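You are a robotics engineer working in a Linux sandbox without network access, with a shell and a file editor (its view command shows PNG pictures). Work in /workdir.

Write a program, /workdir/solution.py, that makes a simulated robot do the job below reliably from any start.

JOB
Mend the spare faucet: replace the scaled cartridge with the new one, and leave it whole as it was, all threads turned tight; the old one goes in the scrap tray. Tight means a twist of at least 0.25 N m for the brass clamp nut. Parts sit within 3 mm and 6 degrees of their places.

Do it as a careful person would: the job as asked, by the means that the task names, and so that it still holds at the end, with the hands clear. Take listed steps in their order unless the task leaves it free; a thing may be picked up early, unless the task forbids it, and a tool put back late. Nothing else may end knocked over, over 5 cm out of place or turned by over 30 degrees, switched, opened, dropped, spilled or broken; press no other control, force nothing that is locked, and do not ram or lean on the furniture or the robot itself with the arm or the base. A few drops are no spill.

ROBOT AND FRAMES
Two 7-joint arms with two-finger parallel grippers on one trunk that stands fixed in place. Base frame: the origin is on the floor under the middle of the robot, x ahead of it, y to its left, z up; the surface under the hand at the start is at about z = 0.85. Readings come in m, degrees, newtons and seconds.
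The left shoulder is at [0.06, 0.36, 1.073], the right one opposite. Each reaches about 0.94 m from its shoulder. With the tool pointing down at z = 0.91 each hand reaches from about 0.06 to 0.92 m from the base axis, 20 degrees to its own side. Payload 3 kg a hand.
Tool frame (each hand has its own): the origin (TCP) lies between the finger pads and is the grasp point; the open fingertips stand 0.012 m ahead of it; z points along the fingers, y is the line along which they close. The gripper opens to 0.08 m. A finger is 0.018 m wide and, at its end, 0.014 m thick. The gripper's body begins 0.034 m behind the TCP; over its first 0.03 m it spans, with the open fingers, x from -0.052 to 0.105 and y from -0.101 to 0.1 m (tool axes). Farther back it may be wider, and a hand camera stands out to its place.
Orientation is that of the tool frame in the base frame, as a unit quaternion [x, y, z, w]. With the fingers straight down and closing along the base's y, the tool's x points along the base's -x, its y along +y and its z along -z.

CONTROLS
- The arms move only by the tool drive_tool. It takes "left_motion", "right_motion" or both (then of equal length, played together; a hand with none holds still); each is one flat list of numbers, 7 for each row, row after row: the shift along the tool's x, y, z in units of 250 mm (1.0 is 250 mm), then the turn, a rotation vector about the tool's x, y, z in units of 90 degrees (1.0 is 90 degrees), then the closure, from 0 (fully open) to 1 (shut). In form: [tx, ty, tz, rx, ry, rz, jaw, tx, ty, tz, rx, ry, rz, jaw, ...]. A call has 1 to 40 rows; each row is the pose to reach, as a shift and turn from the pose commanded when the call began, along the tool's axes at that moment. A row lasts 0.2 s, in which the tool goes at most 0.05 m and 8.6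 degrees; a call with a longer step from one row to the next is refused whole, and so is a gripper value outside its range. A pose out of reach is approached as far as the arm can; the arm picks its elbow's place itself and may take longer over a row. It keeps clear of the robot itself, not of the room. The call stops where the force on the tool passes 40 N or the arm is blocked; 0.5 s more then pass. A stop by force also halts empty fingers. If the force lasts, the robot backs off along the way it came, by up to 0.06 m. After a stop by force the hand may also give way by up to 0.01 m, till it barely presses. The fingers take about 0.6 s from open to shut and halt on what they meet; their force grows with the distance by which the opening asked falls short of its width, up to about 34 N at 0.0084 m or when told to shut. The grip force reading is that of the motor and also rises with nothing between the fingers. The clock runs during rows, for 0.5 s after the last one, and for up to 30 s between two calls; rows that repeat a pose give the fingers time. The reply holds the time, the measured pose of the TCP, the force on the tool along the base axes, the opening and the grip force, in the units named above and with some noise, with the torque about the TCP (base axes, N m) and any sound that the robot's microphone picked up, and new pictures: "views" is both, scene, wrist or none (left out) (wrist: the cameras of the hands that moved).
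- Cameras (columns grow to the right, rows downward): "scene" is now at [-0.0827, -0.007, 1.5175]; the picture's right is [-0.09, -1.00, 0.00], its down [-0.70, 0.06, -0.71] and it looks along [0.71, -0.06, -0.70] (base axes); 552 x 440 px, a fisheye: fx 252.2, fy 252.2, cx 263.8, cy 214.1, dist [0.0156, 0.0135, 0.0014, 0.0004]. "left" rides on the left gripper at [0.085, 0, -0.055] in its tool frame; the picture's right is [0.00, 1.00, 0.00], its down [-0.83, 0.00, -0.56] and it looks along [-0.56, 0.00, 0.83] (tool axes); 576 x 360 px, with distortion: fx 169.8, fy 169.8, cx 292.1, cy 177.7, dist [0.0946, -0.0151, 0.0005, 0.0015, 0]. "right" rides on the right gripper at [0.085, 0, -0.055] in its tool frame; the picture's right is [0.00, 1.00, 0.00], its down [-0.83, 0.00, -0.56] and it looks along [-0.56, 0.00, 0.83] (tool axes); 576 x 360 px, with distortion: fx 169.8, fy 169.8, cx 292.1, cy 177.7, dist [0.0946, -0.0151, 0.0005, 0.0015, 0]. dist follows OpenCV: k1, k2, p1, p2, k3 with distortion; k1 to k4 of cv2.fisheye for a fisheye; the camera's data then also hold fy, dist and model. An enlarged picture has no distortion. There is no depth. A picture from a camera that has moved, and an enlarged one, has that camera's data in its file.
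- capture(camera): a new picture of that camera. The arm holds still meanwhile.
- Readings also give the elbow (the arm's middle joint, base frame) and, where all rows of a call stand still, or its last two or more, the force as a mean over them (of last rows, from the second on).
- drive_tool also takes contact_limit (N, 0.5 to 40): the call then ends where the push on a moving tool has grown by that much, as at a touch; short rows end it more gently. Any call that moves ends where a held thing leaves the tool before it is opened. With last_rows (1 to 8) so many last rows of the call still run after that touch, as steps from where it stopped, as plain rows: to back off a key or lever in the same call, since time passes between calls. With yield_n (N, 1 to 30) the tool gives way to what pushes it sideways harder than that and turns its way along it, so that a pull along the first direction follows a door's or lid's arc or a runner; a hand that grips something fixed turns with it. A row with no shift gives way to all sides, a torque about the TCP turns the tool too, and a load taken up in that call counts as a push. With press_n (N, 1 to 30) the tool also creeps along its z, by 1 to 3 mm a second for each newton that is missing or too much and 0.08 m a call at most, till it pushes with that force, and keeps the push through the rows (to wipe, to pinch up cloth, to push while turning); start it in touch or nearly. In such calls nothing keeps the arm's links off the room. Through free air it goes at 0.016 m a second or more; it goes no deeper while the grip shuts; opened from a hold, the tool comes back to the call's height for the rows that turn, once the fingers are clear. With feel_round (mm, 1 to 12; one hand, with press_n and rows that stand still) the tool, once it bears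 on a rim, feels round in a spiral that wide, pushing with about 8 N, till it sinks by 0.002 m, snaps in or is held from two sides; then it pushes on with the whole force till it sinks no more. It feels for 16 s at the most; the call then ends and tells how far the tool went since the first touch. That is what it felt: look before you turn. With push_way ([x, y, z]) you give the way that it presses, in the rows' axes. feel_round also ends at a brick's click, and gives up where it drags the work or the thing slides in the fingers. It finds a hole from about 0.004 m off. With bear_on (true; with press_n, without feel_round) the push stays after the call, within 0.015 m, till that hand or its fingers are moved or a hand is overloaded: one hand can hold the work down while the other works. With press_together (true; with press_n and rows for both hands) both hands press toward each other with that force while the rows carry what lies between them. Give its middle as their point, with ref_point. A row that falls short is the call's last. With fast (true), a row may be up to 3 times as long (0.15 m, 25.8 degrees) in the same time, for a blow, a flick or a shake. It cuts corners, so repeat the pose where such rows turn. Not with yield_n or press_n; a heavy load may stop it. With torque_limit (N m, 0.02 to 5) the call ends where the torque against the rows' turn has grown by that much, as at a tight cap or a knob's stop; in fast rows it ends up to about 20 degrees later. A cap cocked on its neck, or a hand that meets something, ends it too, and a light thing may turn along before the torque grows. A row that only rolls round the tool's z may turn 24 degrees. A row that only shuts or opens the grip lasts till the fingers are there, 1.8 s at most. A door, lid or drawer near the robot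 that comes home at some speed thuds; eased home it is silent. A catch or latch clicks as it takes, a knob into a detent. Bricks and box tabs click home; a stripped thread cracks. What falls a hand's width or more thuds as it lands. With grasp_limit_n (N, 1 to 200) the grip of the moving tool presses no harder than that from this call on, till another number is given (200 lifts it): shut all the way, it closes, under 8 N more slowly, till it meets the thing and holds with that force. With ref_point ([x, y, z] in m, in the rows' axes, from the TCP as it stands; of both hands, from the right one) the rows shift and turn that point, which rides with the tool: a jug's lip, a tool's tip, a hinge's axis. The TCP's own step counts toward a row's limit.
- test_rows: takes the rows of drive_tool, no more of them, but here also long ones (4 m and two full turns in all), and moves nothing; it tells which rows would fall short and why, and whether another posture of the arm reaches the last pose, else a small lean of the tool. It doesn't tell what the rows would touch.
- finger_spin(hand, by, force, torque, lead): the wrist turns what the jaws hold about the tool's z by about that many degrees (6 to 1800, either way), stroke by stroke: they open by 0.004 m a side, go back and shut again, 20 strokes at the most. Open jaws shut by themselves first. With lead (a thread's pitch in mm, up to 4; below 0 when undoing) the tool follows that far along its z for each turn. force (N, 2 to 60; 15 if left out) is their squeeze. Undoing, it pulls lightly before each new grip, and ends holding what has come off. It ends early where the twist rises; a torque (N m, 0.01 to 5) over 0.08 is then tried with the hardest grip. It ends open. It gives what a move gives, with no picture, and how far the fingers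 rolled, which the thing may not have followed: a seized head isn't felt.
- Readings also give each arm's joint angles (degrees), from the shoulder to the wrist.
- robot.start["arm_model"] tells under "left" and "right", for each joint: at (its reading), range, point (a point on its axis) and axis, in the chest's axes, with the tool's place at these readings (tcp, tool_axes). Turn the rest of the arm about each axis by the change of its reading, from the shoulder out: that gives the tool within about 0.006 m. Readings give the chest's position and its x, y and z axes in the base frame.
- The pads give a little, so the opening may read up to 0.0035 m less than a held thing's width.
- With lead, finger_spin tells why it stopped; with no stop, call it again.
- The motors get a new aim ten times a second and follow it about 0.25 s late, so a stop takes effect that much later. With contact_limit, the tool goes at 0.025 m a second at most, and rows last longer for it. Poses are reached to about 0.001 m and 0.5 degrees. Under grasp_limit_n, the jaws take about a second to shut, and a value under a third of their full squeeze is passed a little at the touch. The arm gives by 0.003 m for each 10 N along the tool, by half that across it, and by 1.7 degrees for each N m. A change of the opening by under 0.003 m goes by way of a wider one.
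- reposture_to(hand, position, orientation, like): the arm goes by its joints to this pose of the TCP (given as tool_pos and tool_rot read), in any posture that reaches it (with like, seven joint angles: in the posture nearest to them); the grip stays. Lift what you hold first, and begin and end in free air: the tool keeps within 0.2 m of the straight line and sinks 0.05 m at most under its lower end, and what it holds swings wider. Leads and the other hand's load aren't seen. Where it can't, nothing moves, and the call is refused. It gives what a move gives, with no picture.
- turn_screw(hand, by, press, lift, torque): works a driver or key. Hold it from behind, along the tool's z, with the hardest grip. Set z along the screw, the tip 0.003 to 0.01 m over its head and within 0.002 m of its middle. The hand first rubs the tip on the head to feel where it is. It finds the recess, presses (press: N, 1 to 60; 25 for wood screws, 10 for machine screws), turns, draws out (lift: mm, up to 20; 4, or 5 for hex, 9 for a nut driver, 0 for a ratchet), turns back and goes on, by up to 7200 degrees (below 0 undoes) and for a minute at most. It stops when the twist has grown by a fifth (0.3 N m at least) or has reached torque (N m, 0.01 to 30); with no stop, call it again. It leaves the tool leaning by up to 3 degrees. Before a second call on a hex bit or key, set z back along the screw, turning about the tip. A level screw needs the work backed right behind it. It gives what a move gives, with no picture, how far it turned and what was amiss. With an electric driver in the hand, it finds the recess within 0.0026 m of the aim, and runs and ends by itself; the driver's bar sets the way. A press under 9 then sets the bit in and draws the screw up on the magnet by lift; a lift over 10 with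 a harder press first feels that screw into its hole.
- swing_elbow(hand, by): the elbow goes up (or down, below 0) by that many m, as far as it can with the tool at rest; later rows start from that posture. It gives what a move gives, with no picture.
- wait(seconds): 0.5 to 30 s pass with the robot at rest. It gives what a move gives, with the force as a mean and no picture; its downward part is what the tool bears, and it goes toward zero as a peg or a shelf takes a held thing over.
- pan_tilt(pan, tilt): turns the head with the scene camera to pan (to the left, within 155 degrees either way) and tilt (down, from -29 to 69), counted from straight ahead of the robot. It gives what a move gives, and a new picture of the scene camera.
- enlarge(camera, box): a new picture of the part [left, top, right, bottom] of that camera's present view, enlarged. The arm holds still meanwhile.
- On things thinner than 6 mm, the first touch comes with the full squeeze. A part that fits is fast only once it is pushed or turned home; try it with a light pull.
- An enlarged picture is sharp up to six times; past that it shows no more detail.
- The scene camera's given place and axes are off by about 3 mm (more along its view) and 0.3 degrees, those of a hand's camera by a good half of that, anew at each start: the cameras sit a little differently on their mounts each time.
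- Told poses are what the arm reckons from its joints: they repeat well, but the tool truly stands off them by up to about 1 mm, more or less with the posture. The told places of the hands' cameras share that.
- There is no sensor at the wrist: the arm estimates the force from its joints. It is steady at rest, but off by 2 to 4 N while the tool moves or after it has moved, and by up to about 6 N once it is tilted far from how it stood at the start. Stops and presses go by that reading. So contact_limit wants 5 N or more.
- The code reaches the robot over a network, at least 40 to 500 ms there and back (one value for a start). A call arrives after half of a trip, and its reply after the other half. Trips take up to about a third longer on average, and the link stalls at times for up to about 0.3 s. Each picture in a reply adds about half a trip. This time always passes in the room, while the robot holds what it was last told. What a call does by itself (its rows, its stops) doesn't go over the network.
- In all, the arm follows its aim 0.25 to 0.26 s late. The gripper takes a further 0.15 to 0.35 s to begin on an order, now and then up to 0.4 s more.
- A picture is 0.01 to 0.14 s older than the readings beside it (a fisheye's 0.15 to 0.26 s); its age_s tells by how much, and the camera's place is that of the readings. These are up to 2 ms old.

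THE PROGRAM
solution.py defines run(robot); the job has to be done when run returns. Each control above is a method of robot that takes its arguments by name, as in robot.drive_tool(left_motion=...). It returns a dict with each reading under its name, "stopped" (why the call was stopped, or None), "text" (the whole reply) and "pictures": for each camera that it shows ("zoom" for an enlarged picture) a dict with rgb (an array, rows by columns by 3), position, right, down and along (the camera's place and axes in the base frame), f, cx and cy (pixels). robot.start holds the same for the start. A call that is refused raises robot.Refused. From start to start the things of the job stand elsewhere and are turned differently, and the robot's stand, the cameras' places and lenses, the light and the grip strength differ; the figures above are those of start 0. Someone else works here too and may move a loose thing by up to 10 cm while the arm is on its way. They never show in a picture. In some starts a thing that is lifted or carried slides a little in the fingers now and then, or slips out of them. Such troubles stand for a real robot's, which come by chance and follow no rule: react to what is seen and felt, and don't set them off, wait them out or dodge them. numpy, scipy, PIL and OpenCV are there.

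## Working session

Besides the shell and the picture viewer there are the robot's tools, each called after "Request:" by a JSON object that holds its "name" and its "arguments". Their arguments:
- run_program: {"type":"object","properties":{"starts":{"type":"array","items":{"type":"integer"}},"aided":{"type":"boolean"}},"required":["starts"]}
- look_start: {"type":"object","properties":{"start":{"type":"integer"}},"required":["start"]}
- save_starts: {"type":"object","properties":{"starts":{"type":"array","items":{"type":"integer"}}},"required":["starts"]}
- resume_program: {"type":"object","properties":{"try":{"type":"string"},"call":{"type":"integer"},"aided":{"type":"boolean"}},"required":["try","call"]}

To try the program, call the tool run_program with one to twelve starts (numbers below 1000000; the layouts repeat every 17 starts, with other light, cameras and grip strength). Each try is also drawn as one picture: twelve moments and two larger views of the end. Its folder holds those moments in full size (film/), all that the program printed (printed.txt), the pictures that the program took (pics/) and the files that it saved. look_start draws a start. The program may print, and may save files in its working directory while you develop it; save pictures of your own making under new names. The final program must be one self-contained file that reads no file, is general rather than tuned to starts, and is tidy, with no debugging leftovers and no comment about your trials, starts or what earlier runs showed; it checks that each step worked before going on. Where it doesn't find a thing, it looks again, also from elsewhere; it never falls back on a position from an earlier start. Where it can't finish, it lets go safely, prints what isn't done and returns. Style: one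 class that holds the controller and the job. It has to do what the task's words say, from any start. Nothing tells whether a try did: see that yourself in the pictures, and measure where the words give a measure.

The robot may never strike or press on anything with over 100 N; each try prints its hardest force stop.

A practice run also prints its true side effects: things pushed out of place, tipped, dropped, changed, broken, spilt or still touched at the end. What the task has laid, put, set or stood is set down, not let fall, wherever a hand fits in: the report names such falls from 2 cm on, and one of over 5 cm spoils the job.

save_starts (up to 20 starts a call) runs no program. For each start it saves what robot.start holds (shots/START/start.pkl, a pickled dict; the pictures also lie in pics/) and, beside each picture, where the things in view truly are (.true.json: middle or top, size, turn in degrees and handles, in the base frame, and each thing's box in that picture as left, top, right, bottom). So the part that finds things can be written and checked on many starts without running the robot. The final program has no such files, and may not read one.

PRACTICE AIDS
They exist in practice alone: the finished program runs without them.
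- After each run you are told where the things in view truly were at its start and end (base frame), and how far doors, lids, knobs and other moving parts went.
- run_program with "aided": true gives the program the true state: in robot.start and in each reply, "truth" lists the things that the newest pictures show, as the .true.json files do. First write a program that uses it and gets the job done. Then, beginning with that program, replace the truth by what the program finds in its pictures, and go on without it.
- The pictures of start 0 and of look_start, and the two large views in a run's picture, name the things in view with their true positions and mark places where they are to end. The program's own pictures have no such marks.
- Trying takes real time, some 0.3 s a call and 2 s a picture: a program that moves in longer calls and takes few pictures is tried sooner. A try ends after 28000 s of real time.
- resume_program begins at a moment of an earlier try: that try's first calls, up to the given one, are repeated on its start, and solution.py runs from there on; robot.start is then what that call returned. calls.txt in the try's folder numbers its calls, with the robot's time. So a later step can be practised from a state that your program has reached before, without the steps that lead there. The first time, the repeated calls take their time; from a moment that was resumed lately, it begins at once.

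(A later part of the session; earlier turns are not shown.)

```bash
            self.aims[hand] = self.tool(hand)
            self.move(hand, pose)

    def roll(self, hand, degrees, rise=0.0, preload=0.0, **options):
        """Turn the downward hand anticlockwise on the spot while it rises."""
        rotation, position = self.aims[hand]
        shares = np.linspace(0, 1, int(abs(degrees) / 23) + 2)[1:]
        poses = [(rotation @ turn(UP, -degrees * share), position + UP * (preload + rise * share)) for share in shares]
        return self.drive(hand, [(rotation, position + UP * preload)] * (preload != 0) + poses, **options)

    def wrist_play(self, hand):
        """How far the downward hand can still turn clockwise (below zero) and anticlockwise."""
        limits = np.add(self.robot.start["arm_model"][hand]["range"][6], (18, -18))
        return np.sort(SIDE[hand] * (limits - self.readings[f"{hand}_joint angles"][6]))

    def set_opening(self, hand, width):
        self.openings[hand] = min(width, WIDEST)
        self.drive(hand, [self.aims[hand]])

    def travel(self, hand, pose):
        """Go to a pose over whatever stands in between, with the other arm out of the way."""
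        other = OTHER[hand]
        if length(pose[1] - REST[hand]) > 0.02 and length(self.aims[other][1] - REST[other]) > 0.02:
            self.rest(other)
        for level in COUNTER + np.array([0.1, 0.16, 0.22, 0.28]):
            first, last = (raised(end, max(level - end[1][2], 0)) for end in (self.aims[hand], pose))
            crossing = self.line(hand, first, last)
            if all(self.clearance(hand, step) > 0.02 and self.hand_points(hand, step)[:, 2].min() > COUNTER + 0.065
                   for step in crossing):
                break
        self.drive(hand, self.line(hand, self.aims[hand], first) + crossing + self.line(hand, last, pose, 0.03))

    def rest(self, hand):
        self.travel(hand, (pointing_down(-45 * SIDE[hand]), np.array(REST[hand])))

    def back_off(self, hand):
        """Draw the hand back along its fingers and bring a leaning hand and its elbow upright again."""
        self.move(hand, withdrawn(self.aims[hand], STANDOFF), 0.02)
        self.straighten(hand)

    def straighten(self, hand):
        joints = self.readings[f"{hand}_joint angles"]
        if abs(joints[4]) > 35 and hand not in self.held:
            self.rest(hand)
            self.call("swing_elbow", hand=hand, by=0.3)
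            self.aims[hand] = self.tool(hand)

    # Planning

    def set_mounted(self, names):
        self.mounted = names
        self.shapes[BODY] = build_shape(BODY, *names)

    def home(self, name):
        return raised(self.places[BODY], PARTS[name].home)

    def wrist(self, hand, pose):
        """Where the wrist lies on the tool's axis, and the offset from there to the end of the forearm."""
        centre = withdrawn(pose, 0.207)[1]
        return centre, 0.088 * unit(np.cross(pose[0][:, 2], np.cross(self.shoulders[hand] - centre, pose[0][:, 2])))

    def reaches(self, hand, pose):
        span = self.shoulders[hand] - sum(self.wrist(hand, pose))
        pointing_away = pose[0][:, 2] @ unit((pose[1] - self.shoulders[hand]) * [1, 1, 0])
        return 0.27 < length(span) < 0.7 and abs(self.wrist_yaw(hand, pose)[1]) < 148 and pointing_away < 0.5

    def hand_points(self, hand, pose, opening=None, loaded=True):
        """Points on the gripper and on what it holds."""
        finger = FINGER + LEFT * (opening or max(self.openings[hand], self.readings[f"{hand}_width"])) / 2
        points = [finger, finger * [1, -1, 1], HAND]
        if loaded and hand in self.held:
            points.append(outward(self.held[hand].pose, self.shapes[self.held[hand].name].points[::3]))
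        return outward(pose, np.vstack(points))

    def clearance(self, hand, pose, opening=None, ignore=None):
        """Least distance of the hand, its load and its wrist from the things whose places are known."""
        points = self.hand_points(hand, pose, opening)
        centre, offset = self.wrist(hand, pose)
        joints = np.array([centre + turn(pose[0][:, 2], angle) @ offset for angle in (-40, 0, 40)]
                          + [centre, withdrawn(pose, 0.14)[1]])
        radii = np.r_[np.zeros(len(points)), np.full(len(joints), 0.06)]
        points = np.vstack([points, joints])
        gaps = [distance_to(self.shapes[name], place, points) for name, place in self.places.items() if name != ignore]
        gaps.append(on_grid(self.leaflet_gap, points) + 0.25 * (points[:, 2] - COUNTER) + (points[:, 2] > 1.18))
        return (np.min(gaps, axis=0) - radii).min()

    def lowest_fit(self, hand, pose, opening, floor):
        """By how much a pose has to be raised for the gripper to clear a surface."""
        heights = self.hand_points(hand, pose, opening, loaded=False)[:, 2]
        return max(0, floor + 0.002 - heights.min(), floor + 0.005 - heights[2 * len(FINGER):].min())

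    def clutter(self, hand, pose, opening):
        """How deep the gripper's body dips to the height of plates and the like where the counter is not bare."""
        points = self.hand_points(hand, pose, opening, loaded=False)[2 * len(FINGER):]
        return np.max((COUNTER + 0.026 - points[:, 2]) * (on_grid(self.room, points) == 0), initial=0)

    def plan_grasp(self, name, hands):
        """Hand, tool pose and opening for taking a loose part so that it can be stood upright soonest."""
        part, pose = PARTS[name], self.places[name]
        axis = pose[0][:, 2]
        floor = outward(pose, self.shapes[name].points)[:, 2].min()
        if name == LEVER or 10 < lean(axis) < 170:
            yaws = heading(pose[0][:, 0] if name == LEVER else axis) + np.array([0, 180])
        else:
            yaws = np.arange(0, 360, 15)
        plans = []
        for hand, yaw, tilt, spare in product(hands, yaws, range(-50, 36, 5), (0.022, 0.01)):
            rotation, opening = pointing_down(yaw, tilt), part.width + spare
            upending = upending_tilt(axis @ rotation)
            tool = rotation, outward(pose, UP * (part.hold if abs(upending) < 15 else part.waist))
            if not (self.reaches(hand, tool) and self.reaches(hand, raised(tool, 0.12))):
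                continue
            lift = self.lowest_fit(hand, tool, opening, floor)
            unfinished = max(upending - 35, -55 - upending, 0) + 0.2 * abs(upending) + 10 * (abs(upending) > 15)
            cost = (unfinished * (name != OLD) + 0.3 * abs(tilt) + 40 * hands.index(hand) + 5 * (spare < 0.02)
                    + 0.02 * abs(self.wrist_yaw(hand, tool)[1]) + 8 * (name == LEVER and yaw != yaws[0]))
            if lift < 0.006:
                plans.append((cost + 1000 * self.clutter(hand, raised(tool, lift), opening),
                              hand, raised(tool, lift), opening))
        best = None
        for cost, hand, tool, opening in sorted(plans, key=lambda plan: plan[0]):
            if best and cost > best[0]:
                break
            gap = min(self.clearance(hand, withdrawn(tool, back), opening, name) for back in (0, 0.035, STANDOFF))
            cost += 1000 * max(0.012 - gap, 0)
            if gap > 0.001 and (best is None or cost < best[0]):
                best = cost, hand, tool, opening
        if best is None:
            raise RuntimeError(f"no hand can get at the {name}")
        return best[1:]

    def carrying(self, hand, yaw, slant=0):
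        """Tool orientation near a yaw at which the held part stands upright, or short of that by the slant."""
        axis = self.held[hand].pose[0][:, 2]
        upending = upending_tilt(axis)
        if slant:
            return pointing_down(yaw, upending - np.sign(upending) * slant)
        return righting(pointing_down(yaw, upending) @ axis) @ pointing_down(yaw, upending)

    def standing(self, hand, rotation, spot):
        """Tool pose at which the held part touches a level surface with its axis over the spot."""
        held = self.held[hand]
        pose = chain((rotation, np.zeros(3)), held.pose)
        lowest = outward(pose, self.shapes[held.name].points)[:, 2].min()
        return rotation, spot - outward(pose, UP * PARTS[held.name].waist) * [1, 1, 0] - UP * lowest

    def plan_set_down(self, hand, spots, slants, on_counter=True):
        """The first of the slants and spots, with a yaw, at which the held part can be let go; else None."""
        opening = self.readings[f"{hand}_width"] + 0.022
        present = self.wrist_yaw(hand, self.aims[hand])[0]
        yaws = sorted(range(-240, 241, 20), key=lambda yaw: abs(yaw - present))[:18]
        for slant in slants:
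            trial = self.standing(hand, self.carrying(hand, 0, slant), np.zeros(3))
            if self.lowest_fit(hand, trial, opening, -0.0015) > 0:
                continue
            for margin, spot, yaw in product((0.016, 0.006), spots, yaws):
                tool = self.standing(hand, self.carrying(hand, yaw, slant), spot)
                if not (self.reaches(hand, tool) and self.reaches(hand, raised(tool, 0.15))):
                    continue
                points = self.hand_points(hand, tool, opening)
                if on_counter and on_grid(self.room, points[points[:, 2] < COUNTER + 0.026]).min() < margin / 2:
                    continue
                if all(self.clearance(hand, way, opening) > margin
                       for way in (tool, raised(tool, 0.04), raised(tool, 0.08), withdrawn(tool, STANDOFF))):
                    return spot, yaw, slant
        return None

    def free_spots(self, hands):
        """Spots of bare counter in front of the faucet that the hands reach, the roomiest and nearest first."""
        faucet = self.places[BODY][1]
        room = self.room.copy()
        for name in set(self.places) & set(PARTS):
            room = np.minimum(room, distance_to(self.shapes[name], self.places[name], GRID + UP * 0.02) - 0.015)
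        usable = ((room > 0.026) & (GRID[..., 0] < faucet[0]))[::3, ::3]
        spots, room = GRID[::3, ::3][usable], room[::3, ::3][usable]
        order = np.argsort(length(spots - faucet) - 6 * np.minimum(room, 0.045))
        return [spot for spot in spots[order] if all(0.36 < length((spot - self.shoulders[hand])[:2]) < 0.75
                                                     for hand in hands)][:150]

    def viewpoints(self, hand, target):
        """Clear tool poses from which the hand's camera sees a point, the closest first."""
        around = target + 0.025 * circle(6)
        present = swing_and_yaw(self.aims[hand][0])[1]
        for (distance, tilt), step in product(((0.175, 0), (0.22, 0), (0.3, 0), (0.28, 20)), range(1, 13)):
            rotation = pointing_down(present + 30 * (step // 2) * (-1) ** step, tilt)
            eye = target - distance * rotation @ self.mounts[hand][0][:, 2]
            tool = rotation, eye - rotation @ self.mounts[hand][1]
            faucet = self.places[BODY]
            if (self.reaches(hand, tool) and self.clearance(hand, tool, WIDEST) > 0.02
                    and exposed(self.shapes[BODY], inward(faucet, around), inward(faucet, eye)).mean() > 0.6):
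                yield tool

    # Seeing

    def look(self, camera, target, half):
        """An enlarged view that takes in half (m) to each side of a point."""
        lens = self.lenses[camera]
        seen = inward(chain(self.tool(camera), self.mounts[camera]) if camera in SIDE else camera_pose(lens), target)
        angles = np.arctan2(seen[:2], seen[2]) + np.arctan(half / length(seen)) * np.array([[-1], [1]])
        corners = (lens["cx"], lens["cy"]) + lens["f"] * np.tan(angles.clip(-1.2, 1.2))
        box = corners.clip(0, lens["rgb"].shape[1::-1]).astype(int).ravel().tolist()
        picture = self.call("enlarge", camera=camera, box=box)["pictures"]["zoom"]
        if camera not in SIDE:
            return make_view(picture, camera_pose(picture)[1], self.casts[camera])
        tool = chain(camera_pose(picture), invert(self.mounts[camera]))
        edge = self.readings[f"{camera}_width"] / 2
        blocks = [((0, side * (edge + y), z), size) for side in (-1, 1)
                  for y, z, size in ((0.007, 0, (0.011, 0.009, 0.013)), (0.018, -0.024, (0.013, 0.012, 0.012)))]
        gripper = Record(drums=[], bars=[((np.eye(3), np.array(middle)), np.array(size))
                                         for middle, size in blocks + [((0, 0, -0.07), (0.021, 0.1, 0.036))]])
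        view = make_view(picture, camera_pose(picture)[1] + tool[0] @ self.mount_errors[camera], self.casts[camera],
                         [(gripper, tool)])
        view.tool = tool
        return view

    def overview(self, lookout):
        """The counter as the head and, from above, the left hand see it."""
        self.openings["left"] = WIDEST
        self.travel("left", (pointing_down(0, -15), np.array(lookout)))
        middle = np.array([0.57, (lookout[1] + LOOKOUTS[0][1]) / 2, COUNTER])
        way = unit(middle - self.lenses["scene"]["position"])
        self.lenses.update(self.call("pan_tilt", pan=round(heading(way)), tilt=round(lean(way) - 90))["pictures"])
        views = [self.look("scene", middle, 0.44), self.look("left", [lookout[0] + 0.03, lookout[1], COUNTER], 0.34)]
        self.first_views.setdefault(lookout, views)
        return views

    def find_faucet(self):
        """Locate the faucet on its stand, and map the bare counter and the leaflet round it."""
        for lookout in LOOKOUTS:
            head, above = self.overview(lookout)
            for middle, yaw in dark_slabs(head):
                tool = pointing_down(0), middle + [-0.06, 0, 0.28]
                if not self.reaches("left", tool):
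                    continue
                self.travel("left", tool)
                view = self.look("left", middle + UP * 0.09, 0.12)
                turns = [turn(UP, yaw + flip + step) for flip in (0, 180) for step in (-6, -3, 0, 3, 6)]
                offset = np.multiply(SHAPES[BODY]["bars"][0][0], [0.001, 0.001, 0])
                mark, pose = search([view], self.shapes[BODY], [(way, middle - way @ offset) for way in turns],
                                    0.04, (0.01, 0.01, 0.003, 0, 0, 5), pitch=0.003)
                if mark > CONVINCING:
                    self.places[BODY] = pose[0], np.r_[pose[1][:2], COUNTER]
                    self.room = room_within(bare_counter(head) & bare_counter(above))
                    leaflet = paper_beyond(head, pose[1][0] + 0.05)
                    self.leaflet_gap = cv2.distanceTransform((~leaflet).astype(np.uint8), cv2.DIST_L2, 5).clip(0, 250)
                    self.leaflet_gap = self.leaflet_gap * CELL - room_within(leaflet)
                    return
        raise RuntimeError("the faucet is not to be seen")

    def find_tray(self):
        for lookout in LOOKOUTS:
            for view in self.overview(lookout):
                pose = red_tray(view, 0.02)
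                if pose is not None:
                    self.places[TRAY] = pose
                    return
        raise RuntimeError("the scrap tray is not to be seen")

    def calibrate(self):
        """Find how far the left camera sits off its told place, from views all round the whole faucet."""
        top = self.home(LEVER)[1] + UP * 0.02
        spout = heading(self.places[BODY][0][:, 0])
        self.travel("left", (pointing_down(spout), top + UP * STANDOFF))
        views = [self.look("left", top, 0.042)]
        for end in (0, 1):
            self.roll("left", self.wrist_play("left")[end] + (20, -20)[end])
            views.append(self.look("left", top, 0.042))
        self.face(spout)
        self.move("left", (pointing_down(spout), top + UP * 0.005), 0.02)
        views.append(self.look("left", top - UP * 0.01, 0.042))
        self.back_off("left")
        for radius in (0.014, 0.004, 0.002):
            rows, gaps, fits = [], [], [self.fit_faucet([view], self.shapes[BODY], radius) for view in views]
            for view, (_, pose) in zip(views, fits):
                ray = unit(top - view.eye)
                sideways = np.eye(3) - np.outer(ray, ray)
                rows.append(sideways @ np.c_[AHEAD, LEFT, -view.tool[0]])
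                gaps.append(sideways @ (pose[1] - self.places[BODY][1]))
            rows, gaps = np.vstack(rows), np.concatenate(gaps)
            change = np.linalg.lstsq(rows, gaps, rcond=None)[0]
            self.places[BODY] = fits[0][1][0], self.places[BODY][1] + np.r_[change[:2], 0]
            self.mount_errors["left"] += change[2:]
            for view in views:
                view.eye = view.eye + view.tool[0] @ change[2:]
        if min(mark for mark, _ in fits) < CONVINCING or abs(rows @ change - gaps).max() > 0.001:
            self.mount_errors["left"][:] = 0
            raise RuntimeError("the views of the faucet do not agree")

    def face(self, yaw):
        """Roll the left hand on the spot to a yaw."""
        aim = self.aims["left"]
        self.roll("left", self.wrist_yaw("left", (pointing_down(yaw), aim[1]))[0] - self.wrist_yaw("left", aim)[0])

    def fit_faucet(self, views, shape, radius=0.01):
        return search(views, shape, [self.places[BODY]], radius, (0.005, 0.005, 0, 0, 0, 4), tries=3)

    def inspect(self, name):
        """Look at the top of the faucet from two sides: the pose of the named part if it is on it, else None."""
        below = [other for other in self.mounted if other != name]
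        for _ in range(2):
            spout = heading(self.places[BODY][0][:, 0])
            target = self.home(name)[1] + UP * PARTS[name].waist
            self.openings["left"] = WIDEST
            self.travel("left", (pointing_down(spout), target + UP * (STANDOFF + 0.01)))
            views = [self.look("left", target, 0.045)]
            self.face(spout - 100 * np.sign(self.wrist_yaw("left", self.aims["left"])[1]))
            views.append(self.look("left", target, 0.045))
            self.face(spout)
            beneath = build_shape(BODY, *below)
            whole, faucet = max((self.fit_faucet(views, shape) for shape in (beneath, build_shape(BODY, *below, name))),
                                key=lambda fit: fit[0])
            if whole > CONVINCING:
                self.places[BODY] = faucet
            for view in views:
                view.screens.append((beneath, self.places[BODY]))
            rotation, foot = self.home(name)
            poses = [(turn(UP, yaw) @ rotation, foot + UP * height) for height in np.arange(0, 0.036, 0.0025)
                     for yaw in (range(-30, 31, 6) if name == LEVER else [0])]
            mark, pose = search(views, self.shapes[name], poses, 0.006, self.play(name, 0.003, 5))
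            if max(whole, mark) > CONVINCING:
                self.set_mounted(below + [name] * (mark > CONVINCING))
                return pose if mark > CONVINCING else None
            self.find_faucet()
        raise RuntimeError("the top of the faucet does not look as it should")

    @staticmethod
    def play(name, shift, tilt):
        """How far a fit may move a part; only the lever shows how it is turned about its own axis."""
        return shift, shift, shift, tilt, tilt, tilt * (name == LEVER)

    def in_hand(self, hand):
        """Measure how the held part sits between the fingers."""
        held = self.held[hand]
        view = self.look(hand, self.tool(hand)[1], 0.042)
        rotation, position = chain(view.tool, held.pose)
        across, middle = view.tool[0][:, 1], view.tool[1]
        for tips, radius in (((0,), 0.005), (range(-40, 41, 8), 0.016)):
            poses = [(turn(across, tip) @ rotation, middle + turn(across, tip) @ (position - middle) + across * aside)
                     for tip in tips for aside in (-0.003, 0, 0.003)]
            mark, pose = search([view], self.shapes[held.name], poses, radius,
                                (0.004, 0.004, 0.002, 1, 1 + 7 * (held.name == LEVER), 8), view.tool[0][:, [0, 2, 1]])
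            if mark > CONVINCING + 0.1:
                break
        if mark < CONVINCING - 0.1:
            raise RuntimeError(f"the {held.name} is not seen between the fingers")
        held.pose = chain(invert(view.tool), pose)

    def confirm(self, hand, name):
        """Check from where the hand is that a loose part lies at its known place, and correct that place."""
        known = self.places.pop(name)
        self.last_seen[name] = outward(known, PARTS[name].middle)
        view = self.look(hand, self.last_seen[name], 0.048)
        view.screens += [(self.shapes[other], place) for other, place in self.places.items()]
        poses = [(turn(UP, yaw) @ known[0], known[1]) for yaw in (-6, 0, 6)]
        mark, pose = search([view], self.shapes[name], poses, 0.014,
                            (0.005, 0.005, 0.003 * (hand == "right"), 1, 1, 6))
        if mark > CONVINCING:
            self.places[name] = pose
        return mark > CONVINCING

    def examine(self, name, spot):
        """Look closely round a spot for a part that may lie any way up. True if two views show it."""
        spot = np.r_[spot[:2], COUNTER + 0.002]
        off_stand = distance_to(self.shapes[BODY], self.places[BODY], spot + UP * 0.01)
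        spots = [spot + UP * 0.023] * bool(off_stand < 0.03) + [spot]
        target, shape, spread = spots[0] + UP * 0.015, self.shapes[name], (0.006, 0.006, 0.008, 10, 10, 10)
        for hand in SIDE:
            views, found = [], []
            for tool in self.viewpoints(hand, target):
                if any(tool[0][:, 1] @ view.tool[0][:, 1] > 0.6 for view in views):
                    continue
                self.openings[hand] = WIDEST
                self.travel(hand, tool)
                view = self.look(hand, target, 0.07)
                view.screens += [(self.shapes[other], place) for other, place in self.places.items()]
                views.append(view)
                for fresh in (False, True):
                    if fresh:
                        poses = [pose for level in spots for pose in resting_poses(name, shape, level)]
                        found.append(search([view], shape, poses, 0.042, spread, pitch=0.003, tries=12))
                    for _, guess in found[-1:] * (len(views) > 1):
                        mark, pose = search(views[-2:], shape, [raised(guess, z) for z in (-0.004, 0, 0.004)],
                                            0.006, spread, tries=4)
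                        if mark > CONVINCING - 0.08 * (hand == "right"):
                            self.places[name] = pose
                            return True
                if len(views) == 2 + (max(mark for mark, _ in found) > CONVINCING):
                    break
            if views:
                break
        return False

    def suspects(self, name, lookout):
        """Spots where the part's colour shows, or where the counter has changed since it was first seen."""
        evidence = 0
        for view, first in zip(self.overview(lookout), self.first_views[lookout]):
            now, shown = seen_from_above(view, view.tones, 0.018)
            change = now - seen_from_above(first, first.tones, 0.018)[0]
            signs = np.clip(length((change - np.median(change[shown], axis=0)) * [1, 2]) / 0.15 - 0.5, 0, 1)
            if PARTS[name].colour != PLAIN:
                signs = 0.3 * signs + 2 * seen_from_above(view, view.colours == PARTS[name].colour, 0.018)[0]
            for other in set(self.places) & set(PARTS):
                shown &= distance_to(self.shapes[other], self.places[other], GRID + UP * 0.018) > 0.022
            for height in np.arange(0.1, 0.18, 0.01):
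                ray = unit(self.places[BODY][1] + UP * height - view.eye)
                shown &= length(np.cross(GRID + UP * 0.018 - view.eye, ray)) > 0.03
            evidence = evidence + cv2.GaussianBlur((signs * shown).astype(np.float32), (0, 0), 3.5)
        return peaks(evidence * (self.leaflet_gap > -0.02), 0.15, 0.05, 4)

    def find(self, name):
        """Find a loose part, wherever on the counter it has got to."""
        for lookout in LOOKOUTS:
            if any(self.examine(name, spot) for spot in self.suspects(name, lookout)):
                return
            if name in self.last_seen and self.examine(name, self.last_seen.pop(name)):
                return
        raise LookupError(f"the {name} is nowhere to be seen")

    # Handling

    def grip(self, hand, name, pose):
        """Close on a part at a pose and check by the opening that it is what is held."""
        self.set_opening(hand, 0)
        if not -0.004 < self.readings[f"{hand}_width"] - PARTS[name].width < 0.003:
            self.set_opening(hand, PARTS[name].width + 0.02)
            raise RuntimeError(f"the fingers did not close on the {name}")
        self.held[hand] = Record(name=name, pose=chain(invert(self.tool(hand)), pose))

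    def release(self, hand):
        """Open the fingers a little; gives the pose in which the part was left."""
        pose = chain(self.tool(hand), self.held.pop(hand).pose)
        self.set_opening(hand, self.readings[f"{hand}_width"] + 0.018)
        return pose

    def approach(self, hand, tool):
        """Bring the open fingers round a part, ready to stop at a touch."""
        self.move(hand, withdrawn(tool, 0.04), 0.02)
        if self.move(hand, withdrawn(tool, 0.002), 0.004, contact_limit=8):
            raise RuntimeError("the fingers met something on their way in")
        self.settle(hand, tool)

    def pick(self, name, hands):
        """Take a loose part up with the first of the hands that suits; gives that hand."""
        hand, tool, opening = self.plan_grasp(name, hands)
        self.openings[hand] = opening
        self.travel(hand, withdrawn(tool, STANDOFF))
        planned = self.places[name]
        if not self.confirm(hand, name):
            raise RuntimeError(f"the {name} is no longer where it was")
        pose = self.places.pop(name)
        pointer = 0 if name == LEVER else 2
        spin = heading(pose[0][:, pointer]) - heading(planned[0][:, pointer])
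        spin = turn(UP, spin * (10 < lean(planned[0][:, pointer]) < 170))
        waist = UP * PARTS[name].waist
        self.approach(hand, (spin @ tool[0], outward(pose, waist) + spin @ (tool[1] - outward(planned, waist))))
        self.grip(hand, name, pose)
        self.move(hand, raised(self.aims[hand], 0.03), 0.01)
        self.in_hand(hand)
        return hand

    def lower(self, hand, spot, yaw, slant):
        """Set the held part on a spot by touch, let go, and check that it stayed there."""
        name = self.held[hand].name
        self.travel(hand, raised(self.standing(hand, self.carrying(hand, yaw, slant), spot), 0.035))
        self.in_hand(hand)
        tool = self.standing(hand, self.carrying(hand, yaw, slant), spot)
        self.move(hand, raised(tool, 0.007), 0.01)
        if not self.move(hand, raised(tool, -0.01), 0.0015, contact_limit=5):
            raise RuntimeError(f"the {name} did not touch down")
        self.places[name] = self.release(hand)
        self.move(hand, withdrawn(self.aims[hand], STANDOFF), 0.02)
        self.confirm(hand, name)
        self.straighten(hand)

    def set_down(self, hand, next_hand="left"):
        """Put the held part on bare counter within reach of the next hand, as near upright as the grip allows."""
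        name = self.held[hand].name
        slants = (0, 8, 16, 90, 100) if name in (OLD, NEW) else (0, 10, 20, 30, 90, 100, 110, 180)
        plan = self.plan_set_down(hand, self.free_spots({hand, next_hand}), slants)
        if plan is None:
            raise RuntimeError(f"there is no room to set the {name} down")
        self.lower(hand, *plan)

    def fetch(self, name):
        """Get a loose part into the left hand, gripped from above, by way of the counter if need be."""
        for _ in range(5):
            if name not in self.places:
                self.find(name)
            hand = self.pick(name, ["left", "right"])
            if hand == "left" and lean(-self.held[hand].pose[0][:, 2]) < 15:
                return
            self.set_down(hand)
        raise RuntimeError(f"the {name} cannot be brought upright")

    def pull_off(self, name, seated):
        """Grip the part on top of the faucet and draw it off, undoing its thread if it has one."""
        part = PARTS[name]
        yaw = heading((seated if name == LEVER else self.places[BODY])[0][:, 0])
        self.openings["left"] = part.width + 0.02
        self.approach("left", (pointing_down(yaw), outward(seated, UP * part.hold)))
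        if name == NUT:
            self.unscrew(seated)
        else:
            self.grip("left", name, seated)
            if self.move("left", raised(self.aims["left"], 0.012), 0.003, contact_limit=14):
                self.release("left")
                raise RuntimeError(f"the {name} does not come off")
        self.set_mounted(self.mounted[:-1])
        self.move("left", (self.aims["left"][0], self.home(NEW)[1] + UP * (0.085 + part.hold)), 0.012)
        self.face(yaw)
        self.in_hand("left")

    def regrip_nut(self, height, end):
        """With open fingers, roll to one end of the wrist's range and grip the nut at a height over its seat."""
        nut = raised(self.home(NUT), height)
        self.roll("left", self.wrist_play("left")[end])
        self.settle("left", (pointing_down(swing_and_yaw(self.aims["left"][0])[1]), nut[1] + UP * PARTS[NUT].hold))
        self.grip("left", NUT, nut)

    def unscrew(self, seated):
        """Undo the nut stroke by stroke under a light pull; ends holding it just clear of its thread."""
        height = max(seated[1][2] - self.home(NUT)[1][2], 0)
        for _ in range(8):
            self.regrip_nut(height, 0)
            stroke = self.wrist_play("left")[1]
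            rise = THREAD_PITCH * stroke / 360
            self.roll("left", stroke, rise, preload=0.0012)
            height += rise * (height < THREAD_LENGTH)
            if height > THREAD_LENGTH and not self.move("left", raised(self.aims["left"], 0.012), 0.002,
                                                        contact_limit=8):
                return
            self.release("left")
        raise RuntimeError("the clamp nut does not come off its thread")

    def insert(self, name):
        """Lower the held part onto the faucet and push it home; the nut is left on the mouth of its thread."""
        rest = THREAD_LENGTH * (name == NUT)
        for attempt, nudge in enumerate((0, 0, 0.0008, -0.0008)):
            spout = heading(self.places[BODY][0][:, 0])
            yaw = spout + 180 * (name == LEVER and self.held["left"].pose[0][0, 0] > 0)
            top = self.home(name)[1] + UP * PARTS[name].entry
            self.travel("left", self.standing("left", self.carrying("left", yaw), top + UP * 0.05))
            mark, faucet = self.fit_faucet([self.look("left", top - UP * 0.008, 0.042)], self.shapes[BODY])
            if mark < CONVINCING:
                raise RuntimeError("the faucet is no longer where it was")
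            self.places[BODY] = faucet
            self.in_hand("left")
            held = self.held["left"].pose
            rotation = self.carrying("left", yaw)
            if name == LEVER:
                rotation = turn(UP, heading(faucet[0][:, 0]) - heading(rotation @ held[0][:, 0])) @ rotation
            tool = rotation, self.home(name)[1] + UP * rest - rotation @ (held[1] - AHEAD * nudge)
            self.settle("left", raised(tool, PARTS[name].entry - rest + 0.004))
            self.move("left", raised(tool, -0.003), 0.002, contact_limit=6)
            if self.tool("left")[1][2] > tool[1][2] + 0.007 and attempt:
                self.drive("left", [self.aims["left"]], press_n=10, feel_round=3)
            if self.tool("left")[1][2] < tool[1][2] + 0.007:
                if name != NUT:
                    self.push(tool[1][2])
                self.release("left")
                self.set_mounted(self.mounted + [name])
                return
            self.move("left", raised(self.aims["left"], 0.05), 0.012)
        raise RuntimeError(f"the {name} does not go on")

    def push(self, level):
        """Press the held part down to just beyond a height of the tool, then ease off."""
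        self.move("left", raised(self.aims["left"], level - 0.004 - self.aims["left"][1][2]), 0.0015, contact_limit=14)
        self.move("left", raised(self.aims["left"], self.tool("left")[1][2] - self.aims["left"][1][2]))

    def twist(self, count):
        """Mean torque on the left tool about the upright."""
        return np.mean([self.call("wait", seconds=0.5)["left_ft_torque"][2] for _ in range(count)])

    def screw_down(self):
        """Run the nut down its thread until it seats, then tighten it against the measured twist."""
        height = THREAD_LENGTH
        for _ in range(7):
            self.regrip_nut(height, 1)
            stroke = self.wrist_play("left")[0]
            sink = min(-THREAD_PITCH * stroke / 360, height)
            seated = self.roll("left", stroke, -sink, preload=-0.001, torque_limit=0.28)
            height -= sink
            self.release("left")
            if seated and height < THREAD_PITCH:
                break
        self.face(heading(self.places[BODY][0][:, 0]))
        self.settle("left", (self.aims["left"][0], self.home(NUT)[1] + UP * PARTS[NUT].hold))
        slack = self.twist(5)
        self.grip("left", NUT, self.home(NUT))
        twist = 0
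        for _ in range(8):
            self.roll("left", -4)
            twist = self.twist(5) - slack
            if twist > 1.5 * TIGHT:
                break
        self.release("left")
        if twist < TIGHT:
            raise RuntimeError("the clamp nut does not get tight")

    def in_tray(self, name):
        return (abs(inward(self.places[TRAY], outward(self.places[name], PARTS[name].middle))) < (0.07, 0.05, 0.05)).all()

    def plan_tray(self, hand):
        spots = [outward(self.places[TRAY], np.array([x, y, 0.004])) for x in (0, -0.025, 0.025) for y in (0, -0.015, 0.015)]
        return self.plan_set_down(hand, spots, (0, 90, 10, 75), on_counter=False)

    def free_hands(self):
        """After trouble: get clear of the work and put down whatever is still held."""
        for hand in SIDE:
            if self.aims[hand][1][2] < COUNTER + 0.2:
                self.move(hand, withdrawn(self.aims[hand], STANDOFF), 0.012)
            if hand in self.held:
                self.set_down(hand)
            self.straighten(hand)

    # The job: each step gives True once the pictures show that it is done.

    def survey(self, name):
        """Find the faucet, the tray and the spare, and stand the spare up while the counter is still clear."""
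        if not self.mount_errors["left"].any():
            self.find_faucet()
            self.calibrate()
        if TRAY not in self.places:
            self.find_tray()
        if name not in self.places:
            self.find(name)
        if lean(self.places[name][0][:, 2]) < 15:
            return True
        self.set_down(self.pick(name, ["left", "right"]))
        return False

    def take_off(self, name):
        seated = self.inspect(name)
        if seated is not None:
            self.pull_off(name, seated)
            self.set_down("left")
        if name not in self.places:
            self.find(name)
        return True

    def scrap(self, name):
        seated = None if name in self.places else self.inspect(name)
        if TRAY not in self.places:
            self.find_tray()
            return False
        if seated is not None:
            self.pull_off(name, seated)
            hand = "left"
        else:
            if name not in self.places:
                self.find(name)
            if self.in_tray(name):
                return True
            hand = self.pick(name, sorted(SIDE, key=lambda side: length(self.shoulders[side] - self.places[TRAY][1])))
        plan = self.plan_tray(hand)
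        if plan:
            self.travel(hand, raised(self.standing(hand, self.carrying(hand, *plan[1:]), plan[0]), 0.15))
            tray = red_tray(self.look(hand, self.places.pop(TRAY)[1], 0.15), 0.028)
            if tray is not None:
                self.places[TRAY] = tray
            plan = tray and self.plan_tray(hand)
        if plan:
            self.lower(hand, *plan)
        else:
            self.set_down(hand, OTHER[hand])
        return False

    def is_home(self, name, pose):
        if pose is None:
            return False
        rotation, shift = chain(invert(self.home(name)), pose)
        return length(shift) < 0.0016 and lean(rotation[:, 2]) < 4 and abs(heading(rotation[:, 0])) * (name == LEVER) < 3

    def put_on(self, name):
        seated = None if name in self.places else self.inspect(name)
        if name != NUT and self.is_home(name, seated):
            return True
        if seated is None:
            self.fetch(name)
        else:
            self.pull_off(name, seated)
        self.insert(name)
        if name == NUT:
            self.screw_down()
        self.back_off("left")
        return self.is_home(name, self.inspect(name))

    def persist(self, step, name):
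        """Repeat a step until it is done, clearing the hands after each mishap."""
        for _ in range(8):
            try:
                if step(name):
                    return
            except RuntimeError as trouble:
                print(f"{trouble}; taking the step up again")
                self.recover()
        raise RuntimeError("too many attempts")

    def recover(self):
        for _ in range(3):
            try:
                return self.free_hands()
            except RuntimeError as trouble:
                print(trouble)
        raise RuntimeError("the hands cannot be freed")

    def run(self):
        steps = [("find", self.survey, NEW)]
        steps += [("take off", self.take_off, name) for name in (LEVER, COVER, NUT)]
        steps += [("scrap", self.scrap, OLD)]
        steps += [("fit", self.put_on, name) for name in (NEW, NUT, COVER, LEVER)]
        try:
            while steps:
                self.persist(*steps[0][1:])
                steps.pop(0)
        except (RuntimeError, LookupError, self.robot.Refused) as trouble:
            print(f"Stopped: {trouble}. Not done: " + ", ".join(f"{verb} the {name}" for verb, _, name in steps))
        try:
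            self.recover()
            for hand in SIDE:
                self.rest(hand)
        except (RuntimeError, self.robot.Refused) as trouble:
            print(f"The hands are not clear: {trouble}")
        if not steps:
            print("The faucet is mended.")


def run(robot):
    FaucetRepair(robot).run()
E
python3 - <<'E'
s=open('/workdir/src/a_head.py').read()
a=s.index('# home: height'); b=s.index('CELL = ')
s=s[:a]+'''# home: height of the mounted part's foot over the counter; entry: how far over that it first meets the faucet;
# hold, waist: grasp points over its foot for an upright and for a slanting grip; colour: what gives it away.
PARTS = {
    LEVER: Record(home=0.1423, entry=0.015, width=0.0357, hold=0.0155, waist=0.013, colour=PLAIN,
                  middle=np.array([0.025, 0, 0.016])),
    COVER: Record(home=0.1071, entry=0.031, width=0.0488, hold=0.021, waist=0.018, colour=PLAIN, middle=UP * 0.018),
    NUT: Record(home=0.108, entry=0.025, width=0.041, hold=0.018, waist=0.017, colour=BRASS, middle=UP * 0.015),
    OLD: Record(home=0.097, entry=0.019, width=0.0248, hold=0.0325, waist=0.026, colour=BRASS, middle=UP * 0.028),
    NEW: Record(home=0.097, entry=0.019, width=0.0248, hold=0.0325, waist=0.026, colour=BLUE, middle=UP * 0.028),
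}

'''+s[b:]
s=s.replace('SIDE = {"left": 1, "right": -1}\n','SIDE = {"left": 1, "right": -1}\nOTHER = {"left": "right", "right": "left"}\n')
open('/workdir/src/a_head.py','w').write(s)
E
cat > src/dev.py <<'E'


# ---- development wrapper (logging only) ----
import contextlib, traceback, pickle, time, sys
np.set_printoptions(precision=1, suppress=True, linewidth=200)
TN={LEVER:'faucet lever',COVER:'chrome cover',NUT:'brass clamp nut',OLD:'scaled cartridge',NEW:'cartridge',BODY:'faucet body'}
def fp(p):
    return f'{p[1]*1e3} lean {lean(p[0][:,2]):.1f}@{heading(p[0][:,2]):.0f} x@{heading(p[0][:,0]):.1f}'
def fa(a):
    if isinstance(a,tuple) and len(a)==2 and getattr(a[0],'shape',0)==(3,3): return fp(a)
    if isinstance(a,(tuple,list)): return '('+', '.join(fa(x) for x in a[:4])+')'
    if isinstance(a,np.ndarray): return str(a*1e3)
    if isinstance(a,float): return f'{a:.4g}'
    return str(a)
class Dev(FaucetRepair):
    def __init__(s,robot):
        s.depth=0; s.truth={}; s.views=[]; s.fits=[]; s.n=0; s.shape_ids={}
        super().__init__(robot)
    def log(s,*a): print(f"{s.readings['time_s']:6.1f}",' '*s.depth,*a)
    def call(s,control,**k):
        o=super().call(control,**k); s.n+=1
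        for t in o.get('truth') or []: s.truth[t['name']]=t
        h='right' if 'right_motion' in k or k.get('hand')=='right' else 'left'
        if control not in('enlarge','pan_tilt','wait','test_rows'):
            sw,yw=swing_and_yaw(s.tool(h)[0])
            s.log('.',s.n,control[:5],h[0],len(k.get(h+'_motion',[]))//7,{a:b for a,b in k.items() if 'motion' not in a} or '',s.tool(h)[1]*1e3,f'y{yw:.1f} t{length(sw):.1f}','F',o[h+'_contact_force'],'Tz',o[h+'_ft_torque'][2],'w',o[h+'_width'],o[h+'_gripper_force'],'j',[round(j) for j in o[h+'_joint angles']],(o['stopped'] or '')[:110],*[l for l in o['text'].split('\n') if 'heard' in l or 'short' in l])
        if control=='enlarge': s.pic=o['pictures']['zoom']
        return o
    def look(s,camera,target,half):
        v=super().look(camera,target,half); v.id=len(s.views)
        s.views.append(dict(pic=s.pic,eye=v.eye,cast=s.casts[camera],cam=camera,tool=getattr(v,'tool',None),screens=v.screens,truth=dict(s.truth),by=sys._getframe(1).f_code.co_name,t=s.readings['time_s']))
        return v
    def tr(s,name):
        t=s.truth.get(TN.get(name))
        return f"  TRUE {np.array(t['centre'])*1e3} tilt {t['tilt']} yaw {t['yaw']} z {t['foot_top_z']}" if t else ''
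def traced(name):
    inner=getattr(FaucetRepair,name)
    def f(s,*a,**k):
        quiet=name in('twist','suspects','plan_grasp','plan_set_down','is_home','in_hand','confirm','release','grip')
        if not quiet: s.log('>',name,*[fa(x) for x in a])
        s.depth+=1; t0=time.process_time()
        try: r=inner(s,*a,**k)
        finally: s.depth-=1
        part=[x for x in a if isinstance(x,str) and x in TN]
        extra=fp((s.held[a[0]].pose[0]*[[-1],[1],[-1]],s.held[a[0]].pose[1])) if name=='in_hand' else s.mount_errors['left']*1e3 if name=='calibrate' else ''
        s.log('<',name,*part,fa(r) if r is not None else '',extra,f'cpu {time.process_time()-t0:.1f}',s.tr(part[0]) if part else '')
        return r
    setattr(Dev,name,f)
for _n in 'survey take_off scrap put_on find_faucet find_tray calibrate inspect in_hand confirm examine suspects find pick lower set_down pull_off unscrew insert screw_down twist plan_grasp plan_set_down free_hands is_home hand_over'.split():
    if hasattr(FaucetRepair,_n): traced(_n)
_search=search
def search(views,shape,poses,radius,*a,**k):
    r=_search(views,shape,poses,radius,*a,**k)
    DEV.fits.append(dict(views=[v.id for v in views],eyes=[v.eye for v in views],shape=shape,pose=r[1],mark=r[0],args=(poses,radius,a,k)))
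    DEV.log(f'fit#{len(DEV.fits)-1} v{[v.id for v in views]} {r[0]:.2f}',fp(r[1]))
    return r
def job(x): x.run()
def run(robot):
    global DEV
    DEV=x=Dev(robot)
    with open('log.txt','w') as f, contextlib.redirect_stdout(f):
        try: job(x)
        except Exception: print('CRASH',traceback.format_exc())
    pickle.dump(dict(views=x.views,fits=x.fits,room=x.room,leaflet=x.leaflet_gap,places=x.places),open('rec.pkl','wb'))
    print('\n'.join(l[:110] for l in open('log.txt').read().split('\n') if l and not l[:6].strip().replace('.','').isdigit())[-500:])
E
cat > tools/mk.sh <<'E'
#!/bin/bash
# mk.sh final | mk.sh [exp.py]
cd /workdir
if [ "$1" = final ]; then cat src/a_head.py src/b_vision.py src/c_class.py > solution.py; else cat src/a_head.py src/b_vision.py src/c_class.py src/dev.py $1 > solution.py; fi
python3 -c "import solution" && python3 -m pyflakes solution.py 2>/dev/null | head; rm -rf __pycache__
E
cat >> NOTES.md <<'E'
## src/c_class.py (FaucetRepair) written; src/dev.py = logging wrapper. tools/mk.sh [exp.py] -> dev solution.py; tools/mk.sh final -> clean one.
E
tools/mk.sh; python3 - <<'E'
import re
s=open('/tmp/t4.py').read()
s=s.replace(",fingers(t,.08))",")").replace("b,_=bare_counter(v,near);","b=bare_counter(v); pp=paper_beyond(v,c[0]+.05);").replace("ims.append(im[::-1,::-1])","im[pp,2]=255; ims+=[im[::-1,::-1]]*(k==3)")
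open('/tmp/t4.py','w').write(s)
E
python3 /tmp/t4.py
```

```text
0 [(array([11.57, -0.04]), 3.0), (array([-92.43, 315.96]), 3.0)] [ 22. -10.] 89.99999999999999 0.24 [array([12.,  0.])]
1 [(array([-14.27,  -4.47]), -3.0), (array([-154.27,  267.53]), -18.0)] [-6.  0.] 89.99999999999999 0.23 [array([-4.,  1.])]
7 [(array([-1.23,  2.69]), 2.0), (array([-49.23, 286.69]), -78.0)] [4. 0.] 89.99999999999999 0.26 [array([3., 0.])]
9 [(array([2.68, 1.19]), 0.0), (array([-141.32,  357.19]), 25.0)] [ 4. -6.] 89.99999999999999 0.23 [array([ 2., -1.])]
10 [(array([-2.62, -0.27]), -2.0), (array([-138.62,  379.73]), -27.0)] [ 4. -6.] 89.99999999999999 0.23 [array([-3.,  0.])]
11 [(array([5.86, 4.84]), -1.0), (array([-98.14, 276.84]), 9.0)] [12.  0.] 89.99999999999999 0.23 [array([ 0., -1.])]
12 [(array([-7.48, -5.  ]), 1.0), (array([-39.48, 295.  ]), -89.0)] [-2. -4.] 89.99999999999999 0.23 [array([-2., -1.])]
21 [(array([ 0.52, -0.  ]), 1.0), (array([-95.48, 332.  ]), 16.0)] [6. 0.] 89.99999999999999 0.23 [array([4., 2.])]
```

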